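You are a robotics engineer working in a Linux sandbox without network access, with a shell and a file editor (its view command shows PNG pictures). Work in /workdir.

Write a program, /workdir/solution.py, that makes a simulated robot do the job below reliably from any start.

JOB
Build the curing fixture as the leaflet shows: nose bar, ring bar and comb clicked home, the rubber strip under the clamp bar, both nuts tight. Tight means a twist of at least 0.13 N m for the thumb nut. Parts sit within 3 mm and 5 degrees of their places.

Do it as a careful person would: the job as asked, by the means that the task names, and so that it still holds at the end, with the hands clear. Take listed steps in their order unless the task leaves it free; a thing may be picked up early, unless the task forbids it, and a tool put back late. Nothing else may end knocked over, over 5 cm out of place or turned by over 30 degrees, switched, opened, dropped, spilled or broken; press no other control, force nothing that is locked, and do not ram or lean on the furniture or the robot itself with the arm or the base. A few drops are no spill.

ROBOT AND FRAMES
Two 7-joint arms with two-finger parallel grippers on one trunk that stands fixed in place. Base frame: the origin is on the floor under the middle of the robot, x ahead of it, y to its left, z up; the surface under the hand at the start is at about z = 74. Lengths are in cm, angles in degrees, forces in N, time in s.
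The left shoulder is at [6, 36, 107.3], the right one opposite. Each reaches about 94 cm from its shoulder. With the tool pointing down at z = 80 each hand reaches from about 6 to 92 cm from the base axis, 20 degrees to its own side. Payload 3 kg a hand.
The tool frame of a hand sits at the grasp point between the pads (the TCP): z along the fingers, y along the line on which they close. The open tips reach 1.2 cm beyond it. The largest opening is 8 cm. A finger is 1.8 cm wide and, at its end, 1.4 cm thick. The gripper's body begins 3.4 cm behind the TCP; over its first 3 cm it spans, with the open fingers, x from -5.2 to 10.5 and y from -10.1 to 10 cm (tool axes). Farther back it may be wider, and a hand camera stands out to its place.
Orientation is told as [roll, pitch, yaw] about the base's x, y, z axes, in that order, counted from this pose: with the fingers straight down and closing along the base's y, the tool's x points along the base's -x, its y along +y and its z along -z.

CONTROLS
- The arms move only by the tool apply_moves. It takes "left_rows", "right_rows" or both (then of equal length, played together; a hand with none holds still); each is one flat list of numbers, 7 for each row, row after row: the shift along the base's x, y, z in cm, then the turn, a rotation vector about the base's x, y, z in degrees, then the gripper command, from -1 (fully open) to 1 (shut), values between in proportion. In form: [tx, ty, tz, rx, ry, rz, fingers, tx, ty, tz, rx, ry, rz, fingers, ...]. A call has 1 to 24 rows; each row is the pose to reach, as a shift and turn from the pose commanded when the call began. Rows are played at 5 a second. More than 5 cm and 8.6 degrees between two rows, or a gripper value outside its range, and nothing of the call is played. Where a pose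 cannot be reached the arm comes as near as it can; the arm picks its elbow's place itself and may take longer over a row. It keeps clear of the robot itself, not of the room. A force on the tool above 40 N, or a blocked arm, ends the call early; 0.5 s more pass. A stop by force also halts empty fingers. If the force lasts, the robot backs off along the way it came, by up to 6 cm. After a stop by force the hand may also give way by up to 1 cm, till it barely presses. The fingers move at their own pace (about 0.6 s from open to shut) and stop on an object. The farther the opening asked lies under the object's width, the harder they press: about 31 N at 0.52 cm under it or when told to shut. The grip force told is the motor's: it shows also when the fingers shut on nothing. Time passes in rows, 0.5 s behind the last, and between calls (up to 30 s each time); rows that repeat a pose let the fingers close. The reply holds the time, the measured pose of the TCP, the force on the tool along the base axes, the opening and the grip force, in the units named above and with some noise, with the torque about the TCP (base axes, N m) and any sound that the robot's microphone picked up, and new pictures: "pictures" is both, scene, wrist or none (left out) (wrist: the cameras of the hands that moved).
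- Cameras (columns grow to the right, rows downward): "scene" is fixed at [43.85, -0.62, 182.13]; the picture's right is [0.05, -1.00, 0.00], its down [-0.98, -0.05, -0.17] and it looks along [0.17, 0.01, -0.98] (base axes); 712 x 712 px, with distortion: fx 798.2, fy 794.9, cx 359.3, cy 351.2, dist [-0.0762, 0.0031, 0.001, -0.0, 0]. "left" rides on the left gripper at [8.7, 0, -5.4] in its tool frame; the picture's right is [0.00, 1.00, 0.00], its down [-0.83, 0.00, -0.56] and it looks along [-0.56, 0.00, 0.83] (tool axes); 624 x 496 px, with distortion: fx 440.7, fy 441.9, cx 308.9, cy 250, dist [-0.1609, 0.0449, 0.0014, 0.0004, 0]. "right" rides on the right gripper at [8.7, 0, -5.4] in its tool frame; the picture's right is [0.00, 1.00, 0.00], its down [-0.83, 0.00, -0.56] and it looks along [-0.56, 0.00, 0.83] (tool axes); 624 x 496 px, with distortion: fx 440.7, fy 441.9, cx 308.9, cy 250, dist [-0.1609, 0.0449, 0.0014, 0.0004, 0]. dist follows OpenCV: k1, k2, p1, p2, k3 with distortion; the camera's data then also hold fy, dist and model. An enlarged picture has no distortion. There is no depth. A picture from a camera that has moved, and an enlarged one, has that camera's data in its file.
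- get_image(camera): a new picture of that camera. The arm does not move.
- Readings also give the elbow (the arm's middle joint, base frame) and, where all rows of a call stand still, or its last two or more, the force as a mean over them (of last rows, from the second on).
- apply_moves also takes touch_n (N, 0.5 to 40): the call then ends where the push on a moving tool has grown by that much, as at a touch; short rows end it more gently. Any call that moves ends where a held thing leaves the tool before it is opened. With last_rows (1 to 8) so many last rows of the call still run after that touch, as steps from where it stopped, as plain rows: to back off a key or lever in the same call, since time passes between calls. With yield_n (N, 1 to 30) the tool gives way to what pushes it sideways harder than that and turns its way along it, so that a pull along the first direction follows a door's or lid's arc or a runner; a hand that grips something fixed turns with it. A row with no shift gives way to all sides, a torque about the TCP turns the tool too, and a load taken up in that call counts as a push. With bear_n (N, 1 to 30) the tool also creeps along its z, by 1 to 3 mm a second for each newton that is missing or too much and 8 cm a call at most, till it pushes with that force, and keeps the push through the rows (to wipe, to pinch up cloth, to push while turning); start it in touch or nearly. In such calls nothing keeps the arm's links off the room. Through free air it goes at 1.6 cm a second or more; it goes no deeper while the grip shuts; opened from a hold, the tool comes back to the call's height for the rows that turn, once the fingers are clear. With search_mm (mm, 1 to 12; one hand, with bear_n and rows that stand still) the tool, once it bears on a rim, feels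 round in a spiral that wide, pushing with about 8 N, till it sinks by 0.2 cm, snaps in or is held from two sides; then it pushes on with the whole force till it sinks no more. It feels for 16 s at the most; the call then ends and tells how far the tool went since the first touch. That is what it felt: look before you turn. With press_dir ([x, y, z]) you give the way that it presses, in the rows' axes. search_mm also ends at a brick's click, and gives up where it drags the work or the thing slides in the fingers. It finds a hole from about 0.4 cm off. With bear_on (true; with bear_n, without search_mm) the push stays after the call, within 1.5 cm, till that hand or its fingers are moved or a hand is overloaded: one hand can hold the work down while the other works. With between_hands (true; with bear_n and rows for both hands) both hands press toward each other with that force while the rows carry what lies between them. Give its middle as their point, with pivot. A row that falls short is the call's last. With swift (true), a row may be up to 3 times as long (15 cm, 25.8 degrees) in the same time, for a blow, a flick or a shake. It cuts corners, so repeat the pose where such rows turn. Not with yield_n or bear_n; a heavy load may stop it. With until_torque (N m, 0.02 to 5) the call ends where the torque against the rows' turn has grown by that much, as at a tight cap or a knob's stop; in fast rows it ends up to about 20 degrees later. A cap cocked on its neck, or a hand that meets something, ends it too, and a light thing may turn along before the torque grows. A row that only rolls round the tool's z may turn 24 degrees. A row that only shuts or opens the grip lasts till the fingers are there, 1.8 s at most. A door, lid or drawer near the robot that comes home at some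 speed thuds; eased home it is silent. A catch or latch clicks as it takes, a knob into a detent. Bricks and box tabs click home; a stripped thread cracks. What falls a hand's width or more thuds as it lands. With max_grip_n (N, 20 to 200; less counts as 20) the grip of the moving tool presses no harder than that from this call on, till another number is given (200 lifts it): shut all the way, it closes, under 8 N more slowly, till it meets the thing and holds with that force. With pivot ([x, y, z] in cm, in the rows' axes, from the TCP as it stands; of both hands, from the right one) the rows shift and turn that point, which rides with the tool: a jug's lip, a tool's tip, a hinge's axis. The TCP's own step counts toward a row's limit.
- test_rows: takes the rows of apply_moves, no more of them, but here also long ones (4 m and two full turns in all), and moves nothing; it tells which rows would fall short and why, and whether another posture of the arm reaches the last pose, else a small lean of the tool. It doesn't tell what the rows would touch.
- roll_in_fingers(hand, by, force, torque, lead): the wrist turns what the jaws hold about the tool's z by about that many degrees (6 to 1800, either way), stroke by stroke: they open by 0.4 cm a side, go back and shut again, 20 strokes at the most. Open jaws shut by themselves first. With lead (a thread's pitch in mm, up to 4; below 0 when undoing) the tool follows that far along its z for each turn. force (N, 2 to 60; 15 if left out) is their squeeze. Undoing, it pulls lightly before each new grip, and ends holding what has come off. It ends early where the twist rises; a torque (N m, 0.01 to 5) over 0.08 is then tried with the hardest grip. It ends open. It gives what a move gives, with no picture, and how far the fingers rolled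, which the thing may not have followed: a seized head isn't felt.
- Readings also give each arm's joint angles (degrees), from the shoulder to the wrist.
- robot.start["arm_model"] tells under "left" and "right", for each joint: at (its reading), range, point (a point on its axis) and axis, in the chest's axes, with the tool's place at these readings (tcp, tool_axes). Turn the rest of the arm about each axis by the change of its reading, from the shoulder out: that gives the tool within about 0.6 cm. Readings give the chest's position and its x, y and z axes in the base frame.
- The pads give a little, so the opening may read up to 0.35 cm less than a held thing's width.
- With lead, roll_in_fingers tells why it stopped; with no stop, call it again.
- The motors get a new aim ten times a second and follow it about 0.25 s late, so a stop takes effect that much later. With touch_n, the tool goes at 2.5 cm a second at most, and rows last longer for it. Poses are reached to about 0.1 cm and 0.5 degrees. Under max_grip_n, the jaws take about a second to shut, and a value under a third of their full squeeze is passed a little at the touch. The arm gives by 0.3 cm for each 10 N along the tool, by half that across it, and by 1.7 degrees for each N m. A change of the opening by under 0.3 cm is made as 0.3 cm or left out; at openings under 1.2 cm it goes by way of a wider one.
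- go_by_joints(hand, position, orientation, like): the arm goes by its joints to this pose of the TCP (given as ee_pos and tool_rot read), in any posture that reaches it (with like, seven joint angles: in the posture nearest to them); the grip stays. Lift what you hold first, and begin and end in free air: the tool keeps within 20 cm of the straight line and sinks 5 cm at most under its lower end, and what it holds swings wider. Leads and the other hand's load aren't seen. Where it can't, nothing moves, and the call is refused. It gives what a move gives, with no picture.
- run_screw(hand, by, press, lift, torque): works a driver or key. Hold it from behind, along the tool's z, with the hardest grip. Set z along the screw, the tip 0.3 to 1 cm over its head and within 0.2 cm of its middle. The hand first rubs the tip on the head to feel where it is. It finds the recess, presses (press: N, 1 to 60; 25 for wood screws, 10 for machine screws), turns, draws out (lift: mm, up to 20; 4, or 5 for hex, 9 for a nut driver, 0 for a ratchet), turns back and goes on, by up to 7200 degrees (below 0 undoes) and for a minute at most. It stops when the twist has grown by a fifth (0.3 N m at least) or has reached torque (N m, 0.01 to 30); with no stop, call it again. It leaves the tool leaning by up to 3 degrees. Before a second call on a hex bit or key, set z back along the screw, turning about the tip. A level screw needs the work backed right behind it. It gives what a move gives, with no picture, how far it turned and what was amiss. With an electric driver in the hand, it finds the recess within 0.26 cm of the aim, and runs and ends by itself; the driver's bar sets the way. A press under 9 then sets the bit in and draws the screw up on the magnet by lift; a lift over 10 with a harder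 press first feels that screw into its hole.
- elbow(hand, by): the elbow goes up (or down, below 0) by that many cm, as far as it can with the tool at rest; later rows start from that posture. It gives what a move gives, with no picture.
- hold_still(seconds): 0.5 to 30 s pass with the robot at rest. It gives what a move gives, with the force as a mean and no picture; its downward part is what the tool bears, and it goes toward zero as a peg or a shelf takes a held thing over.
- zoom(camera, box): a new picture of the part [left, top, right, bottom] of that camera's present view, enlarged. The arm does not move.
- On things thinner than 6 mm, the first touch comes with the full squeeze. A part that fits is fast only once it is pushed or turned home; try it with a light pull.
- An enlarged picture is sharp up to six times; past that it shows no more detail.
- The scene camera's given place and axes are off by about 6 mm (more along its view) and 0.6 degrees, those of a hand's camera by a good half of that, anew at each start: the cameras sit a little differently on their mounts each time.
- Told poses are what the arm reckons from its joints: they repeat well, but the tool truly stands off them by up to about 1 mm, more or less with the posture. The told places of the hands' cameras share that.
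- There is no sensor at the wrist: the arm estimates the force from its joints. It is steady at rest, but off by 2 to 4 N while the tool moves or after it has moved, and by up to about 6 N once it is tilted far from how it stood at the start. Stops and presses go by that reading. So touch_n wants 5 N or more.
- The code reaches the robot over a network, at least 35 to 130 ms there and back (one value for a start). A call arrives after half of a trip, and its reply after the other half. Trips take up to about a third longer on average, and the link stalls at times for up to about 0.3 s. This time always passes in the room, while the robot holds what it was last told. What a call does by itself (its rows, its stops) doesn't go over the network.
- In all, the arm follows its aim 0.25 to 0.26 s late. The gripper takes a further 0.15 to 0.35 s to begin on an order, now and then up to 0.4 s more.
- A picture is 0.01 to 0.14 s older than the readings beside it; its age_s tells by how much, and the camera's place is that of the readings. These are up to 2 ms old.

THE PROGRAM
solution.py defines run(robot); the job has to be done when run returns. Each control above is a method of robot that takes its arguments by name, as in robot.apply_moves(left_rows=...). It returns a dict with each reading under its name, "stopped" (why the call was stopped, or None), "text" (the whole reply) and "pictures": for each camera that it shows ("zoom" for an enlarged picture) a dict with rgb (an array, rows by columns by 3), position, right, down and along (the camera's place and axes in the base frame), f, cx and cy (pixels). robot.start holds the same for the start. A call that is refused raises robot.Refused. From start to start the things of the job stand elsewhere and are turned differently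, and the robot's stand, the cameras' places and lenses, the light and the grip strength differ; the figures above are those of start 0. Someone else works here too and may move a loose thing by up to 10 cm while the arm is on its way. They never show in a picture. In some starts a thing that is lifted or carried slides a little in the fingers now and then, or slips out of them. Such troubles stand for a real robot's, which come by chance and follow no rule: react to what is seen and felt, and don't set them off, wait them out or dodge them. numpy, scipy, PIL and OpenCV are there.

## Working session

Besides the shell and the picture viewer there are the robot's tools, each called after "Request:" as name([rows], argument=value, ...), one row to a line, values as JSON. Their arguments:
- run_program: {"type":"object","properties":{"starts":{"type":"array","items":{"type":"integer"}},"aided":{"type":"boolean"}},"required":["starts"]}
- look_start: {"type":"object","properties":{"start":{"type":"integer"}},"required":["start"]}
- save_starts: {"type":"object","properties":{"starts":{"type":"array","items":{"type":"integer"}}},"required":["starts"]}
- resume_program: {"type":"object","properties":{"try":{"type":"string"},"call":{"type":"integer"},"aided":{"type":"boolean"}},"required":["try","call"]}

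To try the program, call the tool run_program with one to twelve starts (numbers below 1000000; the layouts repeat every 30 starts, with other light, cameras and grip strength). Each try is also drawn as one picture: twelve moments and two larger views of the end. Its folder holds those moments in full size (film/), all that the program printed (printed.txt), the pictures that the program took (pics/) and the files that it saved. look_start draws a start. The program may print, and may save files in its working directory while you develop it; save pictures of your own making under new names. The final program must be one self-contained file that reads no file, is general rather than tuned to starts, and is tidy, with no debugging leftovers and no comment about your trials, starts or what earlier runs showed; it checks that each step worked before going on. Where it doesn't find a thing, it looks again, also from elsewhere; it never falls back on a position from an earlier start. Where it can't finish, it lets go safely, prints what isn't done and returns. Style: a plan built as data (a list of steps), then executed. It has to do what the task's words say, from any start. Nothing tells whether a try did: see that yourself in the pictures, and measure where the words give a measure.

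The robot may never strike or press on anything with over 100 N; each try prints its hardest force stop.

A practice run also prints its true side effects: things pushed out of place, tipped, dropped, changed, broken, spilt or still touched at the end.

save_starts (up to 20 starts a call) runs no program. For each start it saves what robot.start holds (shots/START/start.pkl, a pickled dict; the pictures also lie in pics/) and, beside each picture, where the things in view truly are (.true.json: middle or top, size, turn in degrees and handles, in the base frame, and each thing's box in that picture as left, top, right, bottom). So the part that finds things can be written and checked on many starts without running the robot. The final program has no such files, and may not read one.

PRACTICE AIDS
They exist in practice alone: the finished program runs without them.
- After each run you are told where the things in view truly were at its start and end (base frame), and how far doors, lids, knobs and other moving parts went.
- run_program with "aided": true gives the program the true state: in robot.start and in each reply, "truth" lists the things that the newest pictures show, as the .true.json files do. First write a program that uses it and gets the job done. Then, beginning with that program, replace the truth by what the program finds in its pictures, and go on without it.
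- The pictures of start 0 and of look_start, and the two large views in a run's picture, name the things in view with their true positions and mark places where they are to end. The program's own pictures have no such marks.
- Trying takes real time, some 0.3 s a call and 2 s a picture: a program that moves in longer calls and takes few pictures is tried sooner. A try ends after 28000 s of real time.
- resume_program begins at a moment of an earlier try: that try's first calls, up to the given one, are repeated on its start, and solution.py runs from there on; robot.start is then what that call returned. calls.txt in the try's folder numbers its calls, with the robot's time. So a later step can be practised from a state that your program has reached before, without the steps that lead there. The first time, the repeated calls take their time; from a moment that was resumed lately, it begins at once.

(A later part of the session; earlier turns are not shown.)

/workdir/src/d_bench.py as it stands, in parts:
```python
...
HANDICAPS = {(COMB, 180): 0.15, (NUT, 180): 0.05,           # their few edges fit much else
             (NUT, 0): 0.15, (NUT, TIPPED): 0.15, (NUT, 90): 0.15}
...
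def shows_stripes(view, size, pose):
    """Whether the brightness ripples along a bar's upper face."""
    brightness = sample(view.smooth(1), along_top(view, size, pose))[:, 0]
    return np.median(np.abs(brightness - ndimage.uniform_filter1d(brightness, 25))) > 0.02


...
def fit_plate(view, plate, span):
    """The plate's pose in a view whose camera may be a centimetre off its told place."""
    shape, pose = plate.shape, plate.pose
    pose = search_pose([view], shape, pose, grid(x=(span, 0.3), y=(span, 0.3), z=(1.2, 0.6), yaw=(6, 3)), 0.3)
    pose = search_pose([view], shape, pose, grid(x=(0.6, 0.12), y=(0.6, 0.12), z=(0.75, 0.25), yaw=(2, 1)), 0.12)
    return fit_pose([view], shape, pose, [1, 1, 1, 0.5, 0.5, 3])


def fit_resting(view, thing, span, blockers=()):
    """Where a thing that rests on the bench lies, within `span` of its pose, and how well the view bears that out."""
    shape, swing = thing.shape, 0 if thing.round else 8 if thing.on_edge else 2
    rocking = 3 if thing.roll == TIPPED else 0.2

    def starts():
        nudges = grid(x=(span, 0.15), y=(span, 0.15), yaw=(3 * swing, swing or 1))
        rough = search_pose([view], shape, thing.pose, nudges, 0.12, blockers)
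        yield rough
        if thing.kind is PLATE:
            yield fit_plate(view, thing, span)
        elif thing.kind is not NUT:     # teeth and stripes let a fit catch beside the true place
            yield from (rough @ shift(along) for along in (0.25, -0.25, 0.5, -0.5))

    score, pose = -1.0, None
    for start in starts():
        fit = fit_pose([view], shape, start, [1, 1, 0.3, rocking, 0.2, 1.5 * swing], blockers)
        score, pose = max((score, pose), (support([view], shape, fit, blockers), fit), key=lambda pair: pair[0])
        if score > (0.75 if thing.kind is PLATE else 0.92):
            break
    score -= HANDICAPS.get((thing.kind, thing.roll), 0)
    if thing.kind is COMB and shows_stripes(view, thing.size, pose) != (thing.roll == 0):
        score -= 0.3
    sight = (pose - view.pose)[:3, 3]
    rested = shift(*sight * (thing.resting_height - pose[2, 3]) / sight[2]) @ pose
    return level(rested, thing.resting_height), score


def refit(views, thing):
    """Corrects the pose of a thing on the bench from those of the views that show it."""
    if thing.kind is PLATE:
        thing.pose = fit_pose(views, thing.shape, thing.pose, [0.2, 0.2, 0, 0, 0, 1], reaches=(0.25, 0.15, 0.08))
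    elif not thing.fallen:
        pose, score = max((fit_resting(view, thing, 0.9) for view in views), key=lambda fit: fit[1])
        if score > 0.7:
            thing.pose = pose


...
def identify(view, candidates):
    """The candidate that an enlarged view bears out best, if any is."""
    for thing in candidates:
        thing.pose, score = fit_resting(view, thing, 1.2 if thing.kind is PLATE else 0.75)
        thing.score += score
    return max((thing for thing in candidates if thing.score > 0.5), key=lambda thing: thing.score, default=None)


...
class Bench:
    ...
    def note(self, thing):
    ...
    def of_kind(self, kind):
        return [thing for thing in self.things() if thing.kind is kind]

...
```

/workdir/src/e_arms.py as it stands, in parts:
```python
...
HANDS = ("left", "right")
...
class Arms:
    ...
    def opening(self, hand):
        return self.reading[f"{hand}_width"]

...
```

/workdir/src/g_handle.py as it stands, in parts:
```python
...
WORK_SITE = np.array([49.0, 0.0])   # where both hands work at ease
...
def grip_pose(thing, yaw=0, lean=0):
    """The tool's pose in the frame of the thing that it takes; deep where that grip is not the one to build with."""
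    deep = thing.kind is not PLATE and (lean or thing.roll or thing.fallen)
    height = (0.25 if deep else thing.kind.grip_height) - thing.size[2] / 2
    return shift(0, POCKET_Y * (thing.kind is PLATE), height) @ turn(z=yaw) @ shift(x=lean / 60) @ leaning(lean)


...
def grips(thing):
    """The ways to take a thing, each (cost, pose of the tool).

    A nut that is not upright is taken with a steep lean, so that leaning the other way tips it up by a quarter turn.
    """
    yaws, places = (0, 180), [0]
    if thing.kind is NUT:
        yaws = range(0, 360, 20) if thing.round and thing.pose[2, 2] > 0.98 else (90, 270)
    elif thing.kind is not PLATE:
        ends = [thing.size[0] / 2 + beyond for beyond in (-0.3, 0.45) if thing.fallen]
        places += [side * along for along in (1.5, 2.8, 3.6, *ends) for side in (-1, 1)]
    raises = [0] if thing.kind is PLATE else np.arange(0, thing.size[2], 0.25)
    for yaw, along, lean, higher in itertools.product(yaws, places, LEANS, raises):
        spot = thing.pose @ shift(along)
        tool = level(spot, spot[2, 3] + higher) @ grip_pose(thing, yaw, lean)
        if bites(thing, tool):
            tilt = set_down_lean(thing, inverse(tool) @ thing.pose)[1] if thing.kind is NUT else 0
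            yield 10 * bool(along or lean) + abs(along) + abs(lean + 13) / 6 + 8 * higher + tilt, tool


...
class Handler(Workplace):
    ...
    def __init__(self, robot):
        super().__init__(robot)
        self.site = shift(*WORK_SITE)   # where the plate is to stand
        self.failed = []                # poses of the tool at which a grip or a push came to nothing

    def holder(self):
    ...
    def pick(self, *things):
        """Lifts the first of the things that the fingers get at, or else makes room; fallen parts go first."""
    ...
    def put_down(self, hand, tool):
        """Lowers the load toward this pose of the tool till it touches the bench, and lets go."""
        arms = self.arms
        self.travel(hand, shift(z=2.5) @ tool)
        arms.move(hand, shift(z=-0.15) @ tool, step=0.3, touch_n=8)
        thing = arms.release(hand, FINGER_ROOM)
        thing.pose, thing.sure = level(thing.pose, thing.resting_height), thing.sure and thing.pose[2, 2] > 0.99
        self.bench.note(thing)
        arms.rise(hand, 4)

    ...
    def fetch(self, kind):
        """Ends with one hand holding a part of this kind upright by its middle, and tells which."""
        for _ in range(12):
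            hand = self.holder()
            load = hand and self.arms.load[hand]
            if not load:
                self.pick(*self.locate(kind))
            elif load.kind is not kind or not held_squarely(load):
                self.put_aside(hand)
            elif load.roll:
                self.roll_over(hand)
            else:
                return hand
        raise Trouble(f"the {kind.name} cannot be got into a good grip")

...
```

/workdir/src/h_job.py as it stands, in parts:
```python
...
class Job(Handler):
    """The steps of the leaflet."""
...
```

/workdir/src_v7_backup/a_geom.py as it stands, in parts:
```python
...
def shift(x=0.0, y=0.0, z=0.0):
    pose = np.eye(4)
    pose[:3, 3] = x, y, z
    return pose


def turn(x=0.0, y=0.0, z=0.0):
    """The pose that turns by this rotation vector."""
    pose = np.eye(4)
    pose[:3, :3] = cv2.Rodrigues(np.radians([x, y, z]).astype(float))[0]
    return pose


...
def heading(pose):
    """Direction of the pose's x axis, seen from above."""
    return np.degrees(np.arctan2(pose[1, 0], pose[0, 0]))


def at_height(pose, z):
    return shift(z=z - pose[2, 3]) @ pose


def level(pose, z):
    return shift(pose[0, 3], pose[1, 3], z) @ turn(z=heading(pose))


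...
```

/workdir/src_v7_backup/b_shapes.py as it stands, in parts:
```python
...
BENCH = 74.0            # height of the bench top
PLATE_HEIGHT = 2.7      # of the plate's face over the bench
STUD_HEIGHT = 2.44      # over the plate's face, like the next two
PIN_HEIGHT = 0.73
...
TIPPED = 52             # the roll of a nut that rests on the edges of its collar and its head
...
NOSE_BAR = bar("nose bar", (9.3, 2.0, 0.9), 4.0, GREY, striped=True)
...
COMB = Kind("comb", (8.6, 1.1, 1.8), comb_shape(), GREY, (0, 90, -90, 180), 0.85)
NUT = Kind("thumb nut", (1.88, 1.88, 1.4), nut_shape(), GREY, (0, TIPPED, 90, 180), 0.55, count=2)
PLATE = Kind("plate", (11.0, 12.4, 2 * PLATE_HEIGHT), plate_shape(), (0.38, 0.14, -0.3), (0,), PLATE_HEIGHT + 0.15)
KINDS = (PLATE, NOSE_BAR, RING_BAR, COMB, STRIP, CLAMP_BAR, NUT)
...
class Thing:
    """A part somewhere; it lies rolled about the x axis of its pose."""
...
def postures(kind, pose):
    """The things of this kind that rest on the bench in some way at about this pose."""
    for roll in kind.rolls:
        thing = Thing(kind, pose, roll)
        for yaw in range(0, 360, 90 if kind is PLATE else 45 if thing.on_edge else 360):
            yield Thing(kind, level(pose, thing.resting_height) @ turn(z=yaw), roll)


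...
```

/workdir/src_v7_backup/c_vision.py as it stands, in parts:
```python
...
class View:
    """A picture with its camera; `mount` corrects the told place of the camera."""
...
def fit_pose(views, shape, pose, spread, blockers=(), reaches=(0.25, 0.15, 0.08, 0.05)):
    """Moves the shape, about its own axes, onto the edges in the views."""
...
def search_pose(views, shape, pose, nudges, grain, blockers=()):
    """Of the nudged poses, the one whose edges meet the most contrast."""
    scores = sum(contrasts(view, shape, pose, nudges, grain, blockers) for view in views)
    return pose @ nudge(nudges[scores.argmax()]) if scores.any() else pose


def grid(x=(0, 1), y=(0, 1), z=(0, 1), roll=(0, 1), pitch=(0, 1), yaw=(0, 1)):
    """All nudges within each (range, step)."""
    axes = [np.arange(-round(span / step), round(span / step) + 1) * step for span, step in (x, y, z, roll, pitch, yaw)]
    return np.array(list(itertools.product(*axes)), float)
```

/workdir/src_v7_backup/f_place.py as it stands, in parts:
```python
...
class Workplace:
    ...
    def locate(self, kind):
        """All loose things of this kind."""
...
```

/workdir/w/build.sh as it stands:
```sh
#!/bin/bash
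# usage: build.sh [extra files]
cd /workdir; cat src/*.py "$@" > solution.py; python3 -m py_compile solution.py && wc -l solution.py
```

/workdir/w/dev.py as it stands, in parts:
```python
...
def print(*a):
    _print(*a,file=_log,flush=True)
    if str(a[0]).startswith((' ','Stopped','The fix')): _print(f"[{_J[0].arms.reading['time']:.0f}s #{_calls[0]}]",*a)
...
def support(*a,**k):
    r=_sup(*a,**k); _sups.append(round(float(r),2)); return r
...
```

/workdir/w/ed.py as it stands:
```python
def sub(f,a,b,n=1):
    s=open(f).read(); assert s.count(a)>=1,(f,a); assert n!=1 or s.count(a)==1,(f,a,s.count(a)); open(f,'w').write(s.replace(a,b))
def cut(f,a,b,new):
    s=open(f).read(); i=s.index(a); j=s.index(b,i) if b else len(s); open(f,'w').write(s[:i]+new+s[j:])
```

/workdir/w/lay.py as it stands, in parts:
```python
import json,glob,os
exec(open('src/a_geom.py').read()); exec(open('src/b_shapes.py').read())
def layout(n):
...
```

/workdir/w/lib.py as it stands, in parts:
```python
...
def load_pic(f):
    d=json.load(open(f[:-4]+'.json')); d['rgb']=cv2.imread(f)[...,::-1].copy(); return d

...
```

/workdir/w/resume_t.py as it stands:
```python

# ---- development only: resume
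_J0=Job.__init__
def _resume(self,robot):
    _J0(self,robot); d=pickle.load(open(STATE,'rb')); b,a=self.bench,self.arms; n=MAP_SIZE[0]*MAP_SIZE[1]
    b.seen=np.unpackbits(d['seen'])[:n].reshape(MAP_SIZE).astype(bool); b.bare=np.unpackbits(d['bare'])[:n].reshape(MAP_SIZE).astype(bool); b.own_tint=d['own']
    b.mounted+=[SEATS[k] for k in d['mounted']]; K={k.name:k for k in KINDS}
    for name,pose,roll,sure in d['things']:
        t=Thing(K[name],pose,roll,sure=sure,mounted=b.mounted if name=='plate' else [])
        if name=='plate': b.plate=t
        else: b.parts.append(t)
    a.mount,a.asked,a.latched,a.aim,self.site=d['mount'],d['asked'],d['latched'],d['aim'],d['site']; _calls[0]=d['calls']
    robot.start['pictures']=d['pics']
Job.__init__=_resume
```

View /workdir/w/a.png

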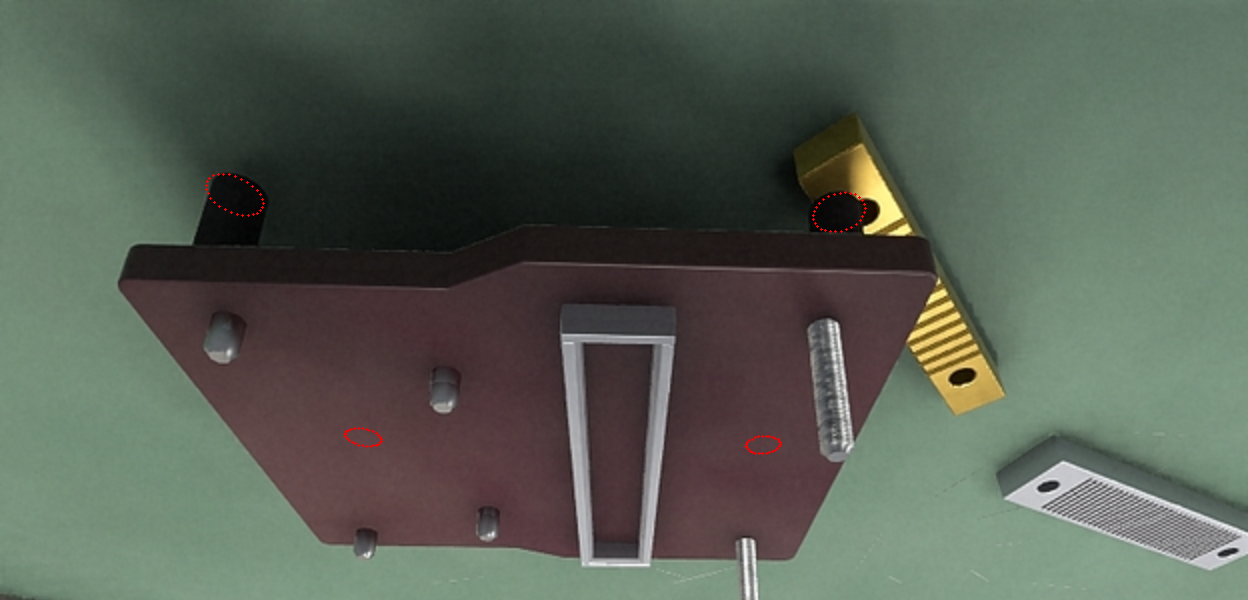

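```bash
cd /workdir; cp -r src src_v8_backup; cat > /tmp/e.py <<'E'
import sys; sys.path.insert(0,'w')
from ed import *
sub('src/a_geom.py','''def at_height(pose, z):''','''def upright(pose):
    return pose[2, 2] > np.cos(np.radians(3))


def at_height(pose, z):''')
sub('src/b_shapes.py','''STUD_HEIGHT = 2.44''','''LEGS = (4.45, 5.75)     # how far the outer edges of the plate's legs stand from its middle
STUD_HEIGHT = 2.44''')
cut('src/d_bench.py','def fit_resting(','def refit(','''def fit_tilted(view, shape, pose, blockers):
    """The pose, near a level one, of the plate with a leg on something, and how well the view bears that out."""
    nudges = grid(x=(0.9, 0.3), y=(0.9, 0.3), z=(0.6, 0.6), roll=(12, 4), pitch=(12, 4))
    fits = [fit_pose([view], shape, start, [1, 1, 1, 10, 10, 3], blockers, (0.8, 0.6, 0.4, 0.25, 0.15, 0.08, 0.05))
            for start in (pose, search_pose([view], shape, shift(z=0.6) @ pose, nudges, 0.3, blockers))]
    return max(((fit, support([view], shape, fit, blockers)) for fit in fits), key=lambda pair: pair[1])


def along_sight(view, pose, z):
    """The pose, moved to this height along the line on which the camera sees it."""
    sight = (pose - view.pose)[:3, 3]
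    return shift(*sight * (z - pose[2, 3]) / sight[2]) @ pose


def fit_resting(view, thing, span, blockers=()):
    """Where a thing that rests on the bench lies, within `span` of its pose, and how well the view bears that out."""
    height = thing.resting_height
    thing = replace(thing, pose=level(thing.pose, height))
    shape, swing = thing.shape, 0 if thing.round else 8 if thing.on_edge else 2
    rocking = 3 if thing.roll == TIPPED else 0.2

    def starts():
        nudges = grid(x=(span, 0.15), y=(span, 0.15), yaw=(3 * swing, swing or 1))
        rough = search_pose([view], shape, thing.pose, nudges, 0.12, blockers)
        yield rough
        if thing.kind is PLATE:
            yield fit_plate(view, thing, span)
        elif thing.kind is not NUT:     # teeth and stripes let a fit catch beside the true place
            yield from (rough @ shift(along) for along in (0.25, -0.25, 0.5, -0.5))

    score, pose = -1.0, None
    for start in starts():
        fit = fit_pose([view], shape, start, [1, 1, 0.3, rocking, 0.2, 1.5 * swing], blockers)
        score, pose = max((score, pose), (support([view], shape, fit, blockers), fit), key=lambda pair: pair[0])
        if score > (0.75 if thing.kind is PLATE else 0.92):
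            break
    if thing.kind is PLATE and score < 0.8 and not thing.mounted:
        tilted, tilted_score = fit_tilted(view, shape, pose, blockers)
        if tilted_score > max(0.65, score + 0.1) and not upright(tilted):
            return along_sight(view, tilted, height + np.abs(tilted[2, :2]) @ LEGS), tilted_score
    score -= HANDICAPS.get((thing.kind, thing.roll), 0)
    if thing.kind is COMB and shows_stripes(view, thing.size, pose) != (thing.roll == 0):
        score -= 0.3
    return level(along_sight(view, pose, height), height), score


''')
sub('src/g_handle.py','''        tool = level(spot, spot[2, 3] + higher) @ grip_pose(thing, yaw, lean)
''','''        tool = (spot if thing.kind is PLATE else level(spot, spot[2, 3] + higher)) @ grip_pose(thing, yaw, lean)
''')
sub('src/g_handle.py','''        thing.pose, thing.sure = level(thing.pose, thing.resting_height), thing.sure and thing.pose[2, 2] > 0.99
        self.bench.note(thing)
''','''        flat = upright(thing.pose) and thing.pose[2, 3] < thing.resting_height + 0.3
        self.bench.note(replace(thing, pose=level(thing.pose, thing.resting_height), sure=thing.sure and flat))
''')
sub('src/g_handle.py','''            if not load:
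                for kind in KINDS:
                    self.locate(kind)
                plate = self.plate()
''','''            if not load and not upright(self.plate().pose):     # it slipped and stands on a part, which it hides
                self.pick(self.plate())
            elif not load:
                for kind in KINDS:
                    self.locate(kind)
                plate = self.plate()
''')
sub('src/g_handle.py','''        self.site = shift(*WORK_SITE)   # where the plate is to stand
        self.failed = []                # poses of the tool at which a grip or a push came to nothing
''','''        self.site = shift(*WORK_SITE, BENCH + PLATE_HEIGHT)     # where the plate is to stand
        self.failed = []        # poses of the tool at which a grip or a push came to nothing
''')
E
python3 /tmp/e.py; cd w; cat > tilt3.py <<'E'
from lib import *
d='/workdir/runs/066_start339/pics/'
for n in (71,75,119,123,135,147,173,181,206,217,224,57):
    v=View(load_pic(d+f'{n:03d}_zoom.png'),np.eye(4))
    t=Thing(PLATE,shift(68.9,1.3,76.7)@turn(z=-124)) if n!=57 else Thing(PLATE,shift(73.4,1.16,76.7)@turn(z=-111))
    t0=time.time()
    p,score=fit_resting(v,t,1.2)
    t1=time.time()
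    r=identify(v,list(postures(PLATE,t.pose)))
    print(n,'%.2f'%score,p[:3,3],p[2,:2]*57.3,'%.1f'%heading(p),'t %.1f %.1f'%(t1-t0,time.time()-t1),'%.2f %.1f'%(r.score,heading(r.pose)))
E
OMP_NUM_THREADS=1 python3 tilt3.py
```

```text
71 0.82 [68.48  1.32 77.28] [ 6.65 -0.63] -125.2 t 1.6 6.2 0.82 -125.2
75 0.97 [69.38  0.8  77.27] [6.83 0.39] -125.5 t 1.8 7.2 0.97 -125.5
119 0.81 [68.64  1.37 77.23] [ 6.41 -0.36] -125.1 t 1.9 6.9 0.81 -125.1
123 0.87 [69.    1.05 77.21] [5.92 0.48] -125.1 t 2.0 7.3 0.87 -125.1
135 0.97 [69.45  0.85 77.27] [6.82 0.37] -125.5 t 2.0 8.1 0.97 -125.5
147 0.81 [68.55  1.32 77.27] [ 6.61 -0.56] -125.2 t 1.8 7.4 0.81 -125.2
173 0.97 [69.43  0.77 77.27] [6.85 0.42] -125.4 t 2.1 8.1 0.97 -125.4
181 0.82 [68.56  1.32 77.28] [ 6.62 -0.63] -125.1 t 1.6 5.9 0.82 -125.1
206 0.93 [68.99  0.98 77.19] [5.82 0.4 ] -125.1 t 1.9 7.7 0.93 -125.1
217 0.97 [69.41  0.8  77.26] [6.8  0.27] -125.5 t 1.9 7.8 0.97 -125.5
224 0.96 [69.02  1.01 77.18] [6.04 0.16] -125.4 t 1.7 7.3 0.96 -125.4
57 0.92 [74.27  0.77 76.7 ] [0. 0.] -111.1 t 0.3 6.6 0.92 -111.1
```

```bash
cd /workdir; cat > w/ov.py <<'E'
STATE='/workdir/runs/066_start339/state0027.pkl'
E
cat w/resume_t.py >> w/ov.py; cat >> w/ov.py <<'E'
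_J2=Job.__init__
def _more(self,robot):
    _J2(self,robot); b,a=self.bench,self.arms
    b.plate.pose=shift(65.2,0.18,76.7)@turn(z=-136.9); b.plate.sure=False
    b.of_kind(NOSE_BAR)[0].pose=shift(58.77,15.5,74.45)@turn(z=120.1)
    self.site=shift(49.4,0,76.7); a.aim={h:a.pose(h) for h in HANDS}; a.asked={h:a.opening(h) for h in HANDS}; _calls[0]=55
Job.__init__=_more
PLAN=PLAN[1:]
E
w/build.sh w/dev.py w/ov.py
```

```text
2306 solution.py
```

Request:
resume_program(try="066_start339", call=55)

```text
start 339: the program ran to its end; ended at 1148 s after 562 calls; force stops 0; side effects: none; picture: runs/067_start339/film.png
truly, at the start (base frame, cm): fixture plate middle [73.7, 0.9, 76.6], turned -111.0 degrees; rubber strip middle [71.7, 18.7, 74.4], turned 136.0 degrees; clamp bar middle [66.7, -13.7, 74.4], turned -14.0 degrees; slotted nose bar middle [54.7, 3.6, 74.4], turned -72.0 degrees; brass ring bar middle [61.6, 3.7, 74.4], turned -86.0 degrees; cord comb middle [76.5, -24.9, 74.5], turned -171.0 degrees; thumb nut middle [88.5, -23.0, 74.7], turned 20.0 degrees; thumb nut middle [64.3, -18.4, 74.7], turned 87.0 degrees; blue connector middle [74.0, 43.0, 77.2], turned -90.0 degrees; beige connector middle [74.0, 46.2, 77.2], turned -90.0 degrees
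truly, at the end (base frame, cm): fixture plate middle [49.1, 0.3, 76.6], turned -9.0 degrees; rubber strip middle [48.4, -4.4, 77.1], turned 171.0 degrees; clamp bar middle [48.4, -4.4, 77.9], turned -9.0 degrees; slotted nose bar middle [49.9, 5.0, 77.2], turned -9.0 degrees; brass ring bar middle [49.4, 1.9, 77.2], turned -9.0 degrees; cord comb middle [48.9, -1.1, 77.7], turned 171.0 degrees; thumb nut middle [52.5, -5.0, 79.0], turned 45.0 degrees; thumb nut middle [44.2, -3.6, 79.0], turned 24.0 degrees; blue connector middle [74.0, 43.0, 77.2], turned -90.0 degrees; beige connector middle [74.0, 46.2, 77.2], turned -90.0 degrees; blue connector middle [74.0, 49.4, 77.2], turned -90.0 degrees; connector rack middle [74.0, 51.0, 74.8], turned -90.0 degrees; holder knob middle [83.5, 55.0, 75.4], turned -90.0 degrees
[1148s #617] The fixture is built.
```

```bash
cd /workdir; head -50 runs/067_start339/log.txt | cut -c1-220
```

```text
stand the plate where both hands reach it
  [93s #55] look_over 65 0
  [97s #58] note plate 0 0.83 (68.48,1.31,77.28 h-125.2) True
  [97s #58] approach plate  left [ 0.   -1.4   1.35  0.   -0.   -0.  ] open 3.16 -51 62.3
  [110s #61] sight plate 0 0.91 (68.98,0.98,77.17 h-125.2) moved [-0.03  0.6  -0.02] o001
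  [119s #66] take left plate w 1.68 pose [ 0.05  1.5  -1.36  0.   -0.    0.19] seen-pose [ 0.03 -0.01 -0.07 -0.29  0.07 -0.08] True [0.89, 0.89, 0.42, 0.89] roll 0 stripes 0.0
  [120s #67] put_down left plate (49.35,-1.50,78.06 h179.8)
  [130s #71] note plate 0 0.00 (49.39,-0.04,76.70 h-0.3) True
  [131s #72] site (49.40,0.00,76.70 h0.0) []
  [131s #72] step ended 
check the left camera against the plate
  [146s #80] mount left [-0.11 -0.11 -0.15 -0.52 -0.23 -0.27] (49.20,-0.20,76.70 h0.2)
  [146s #80] step ended 
check the right camera against the plate
  [173s #91] mount right [ 0.28 -0.21  0.16 -0.44  0.67  0.04] (49.36,-0.18,76.70 h0.1)
  [173s #91] step ended 
lay the nose bar on its pins
  [173s #91] approach nose bar  left [  0.   0.   1.   0.  -0. 180.] open 3.4 6 49.1
  [182s #94] sight nose bar 0 1.00 (58.59,15.47,74.45 h120.0) moved [ 0.06  0.17 -0.11] o002
  [189s #101] take left nose bar w 1.92 pose [  -0.02   -0.01   -1.02   -0.      0.   -179.69] seen-pose [ 0.02  0.01  0.08  0.02  0.74 -0.1 ] True [1.0, 1.0, 1.0, 1.0] roll 0 stripes 1.0
  [195s #106] load nose bar True [0.99, 0.99] corr [ 0.07 -0.02  0.01 -0.02 -0.01  0.14] o003
  [195s #106] sight plate 0 0.93 (49.26,-0.20,76.70 h0.1) moved [-0.1  -0.02 -0.02] o004
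  [198s #110] load nose bar True [0.98, 0.98] corr [-0.    0.04 -0.   -0.01  0.09 -0.01] o005
  [198s #110] sight plate 0 0.95 (49.25,-0.22,76.70 h0.1) moved [-0.   -0.02  0.08] o006
  [201s #113] lower left (49.32,4.61,78.36 h179.7) mouth 0.53
  [203s #114] apply_moves left {'bear_n': 10} pos [49.35, 4.55, 78.84] F [-2.4, 0.9, 9.7] w 1.92   
  [205s #115] apply_moves left {'bear_n': 10} pos [49.35, 4.55, 78.84] F [-1.6, 0.6, 8.8] w 1.92   
  [210s #116] apply_moves left {'bear_n': 10, 'search_mm': 3} pos [49.2, 4.8, 78.29] F [0.5, -0.1, 1.3] w 1.92   stopped in row 3 (left hand): it sank and bears again, or is held from two sides; the comm
  [210s #116] lowered to [ 0.12  0.19  0.07  0.17  0.22 -0.49]
  [212s #118] note nose bar 0 0.00 (49.11,4.77,77.28 h-179.4) False
  [215s #121] sight plate 0 0.88 (49.16,-0.02,76.70 h-0.0) moved [-0.08  0.2  -0.15] o007
  [215s #121] seat nose bar foot 0.274 [0.95]
  [215s #121] step ended 
click the nose bar home
  [216s #123] sight plate 0 0.87 (49.12,-0.03,76.70 h-0.0) moved [-0.05 -0.01 -0.01] o008
  [225s #131] apply_moves left {} pos [49.23, 4.74, 78.92] F [-7.5, 6.4, 30.6] w 0.0  snap 
  [225s #131] bear_down left 33.0 30.6 [-0.09 -0.02 -0.08] [47.3, 27.9, -10.1, 129.1, 12.2, 23.9, 27.4] 23
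  [226s #132] step ended 
lay the ring bar on its pins
  [226s #132] approach ring bar  left [  0.     0.     1.25   0.    -0.   180.  ] open 2.62 -11 56.3
  [231s #134] sight ring bar 0 1.00 (61.55,3.55,74.45 h94.1) moved [-0.36 -0.1   0.26] o009
  [237s #140] take left ring bar w 1.1 pose [ -0.09  -0.05  -1.24   0.     0.   179.83] seen-pose [-0.06 -0.   -0.06 -0.01  0.06  0.04] True [0.99, 0.99, 0.59, 0.99] roll 0 stripes 1.0
  [244s #145] load ring bar True [0.96, 0.96] corr [ 0.03 -0.04  0.01 -0.02  0.06  0.  ] o010
  [244s #145] sight plate 0 0.98 (49.15,-0.02,76.70 h-0.1) moved [ 0.01  0.02 -0.1 ] o011
  [247s #149] load ring bar True [0.98, 0.97] corr [-0.07  0.03  0.    0.02 -0.03  0.03] o012
  [247s #149] sight plate 0 0.99 (49.18,-0.02,76.70 h-0.1) moved [0.01 0.01 0.1 ] o013
  [250s #152] lower left (49.26,1.61,78.56 h180.0) mouth 0.53
  [252s #153] apply_moves left {'bear_n': 10} pos [49.26, 1.58, 78.56] F [-0.1, 1.6, 8.3] w 1.1   
  [252s #153] lowered to [-0.   -0.03  0.    0.03  0.07  0.08]
  [254s #155] note ring bar 0 0.00 (49.17,1.61,77.58 h179.9) False
```

```bash
cd /workdir; w/build.sh w/dev.py
```

```text
2283 solution.py
```

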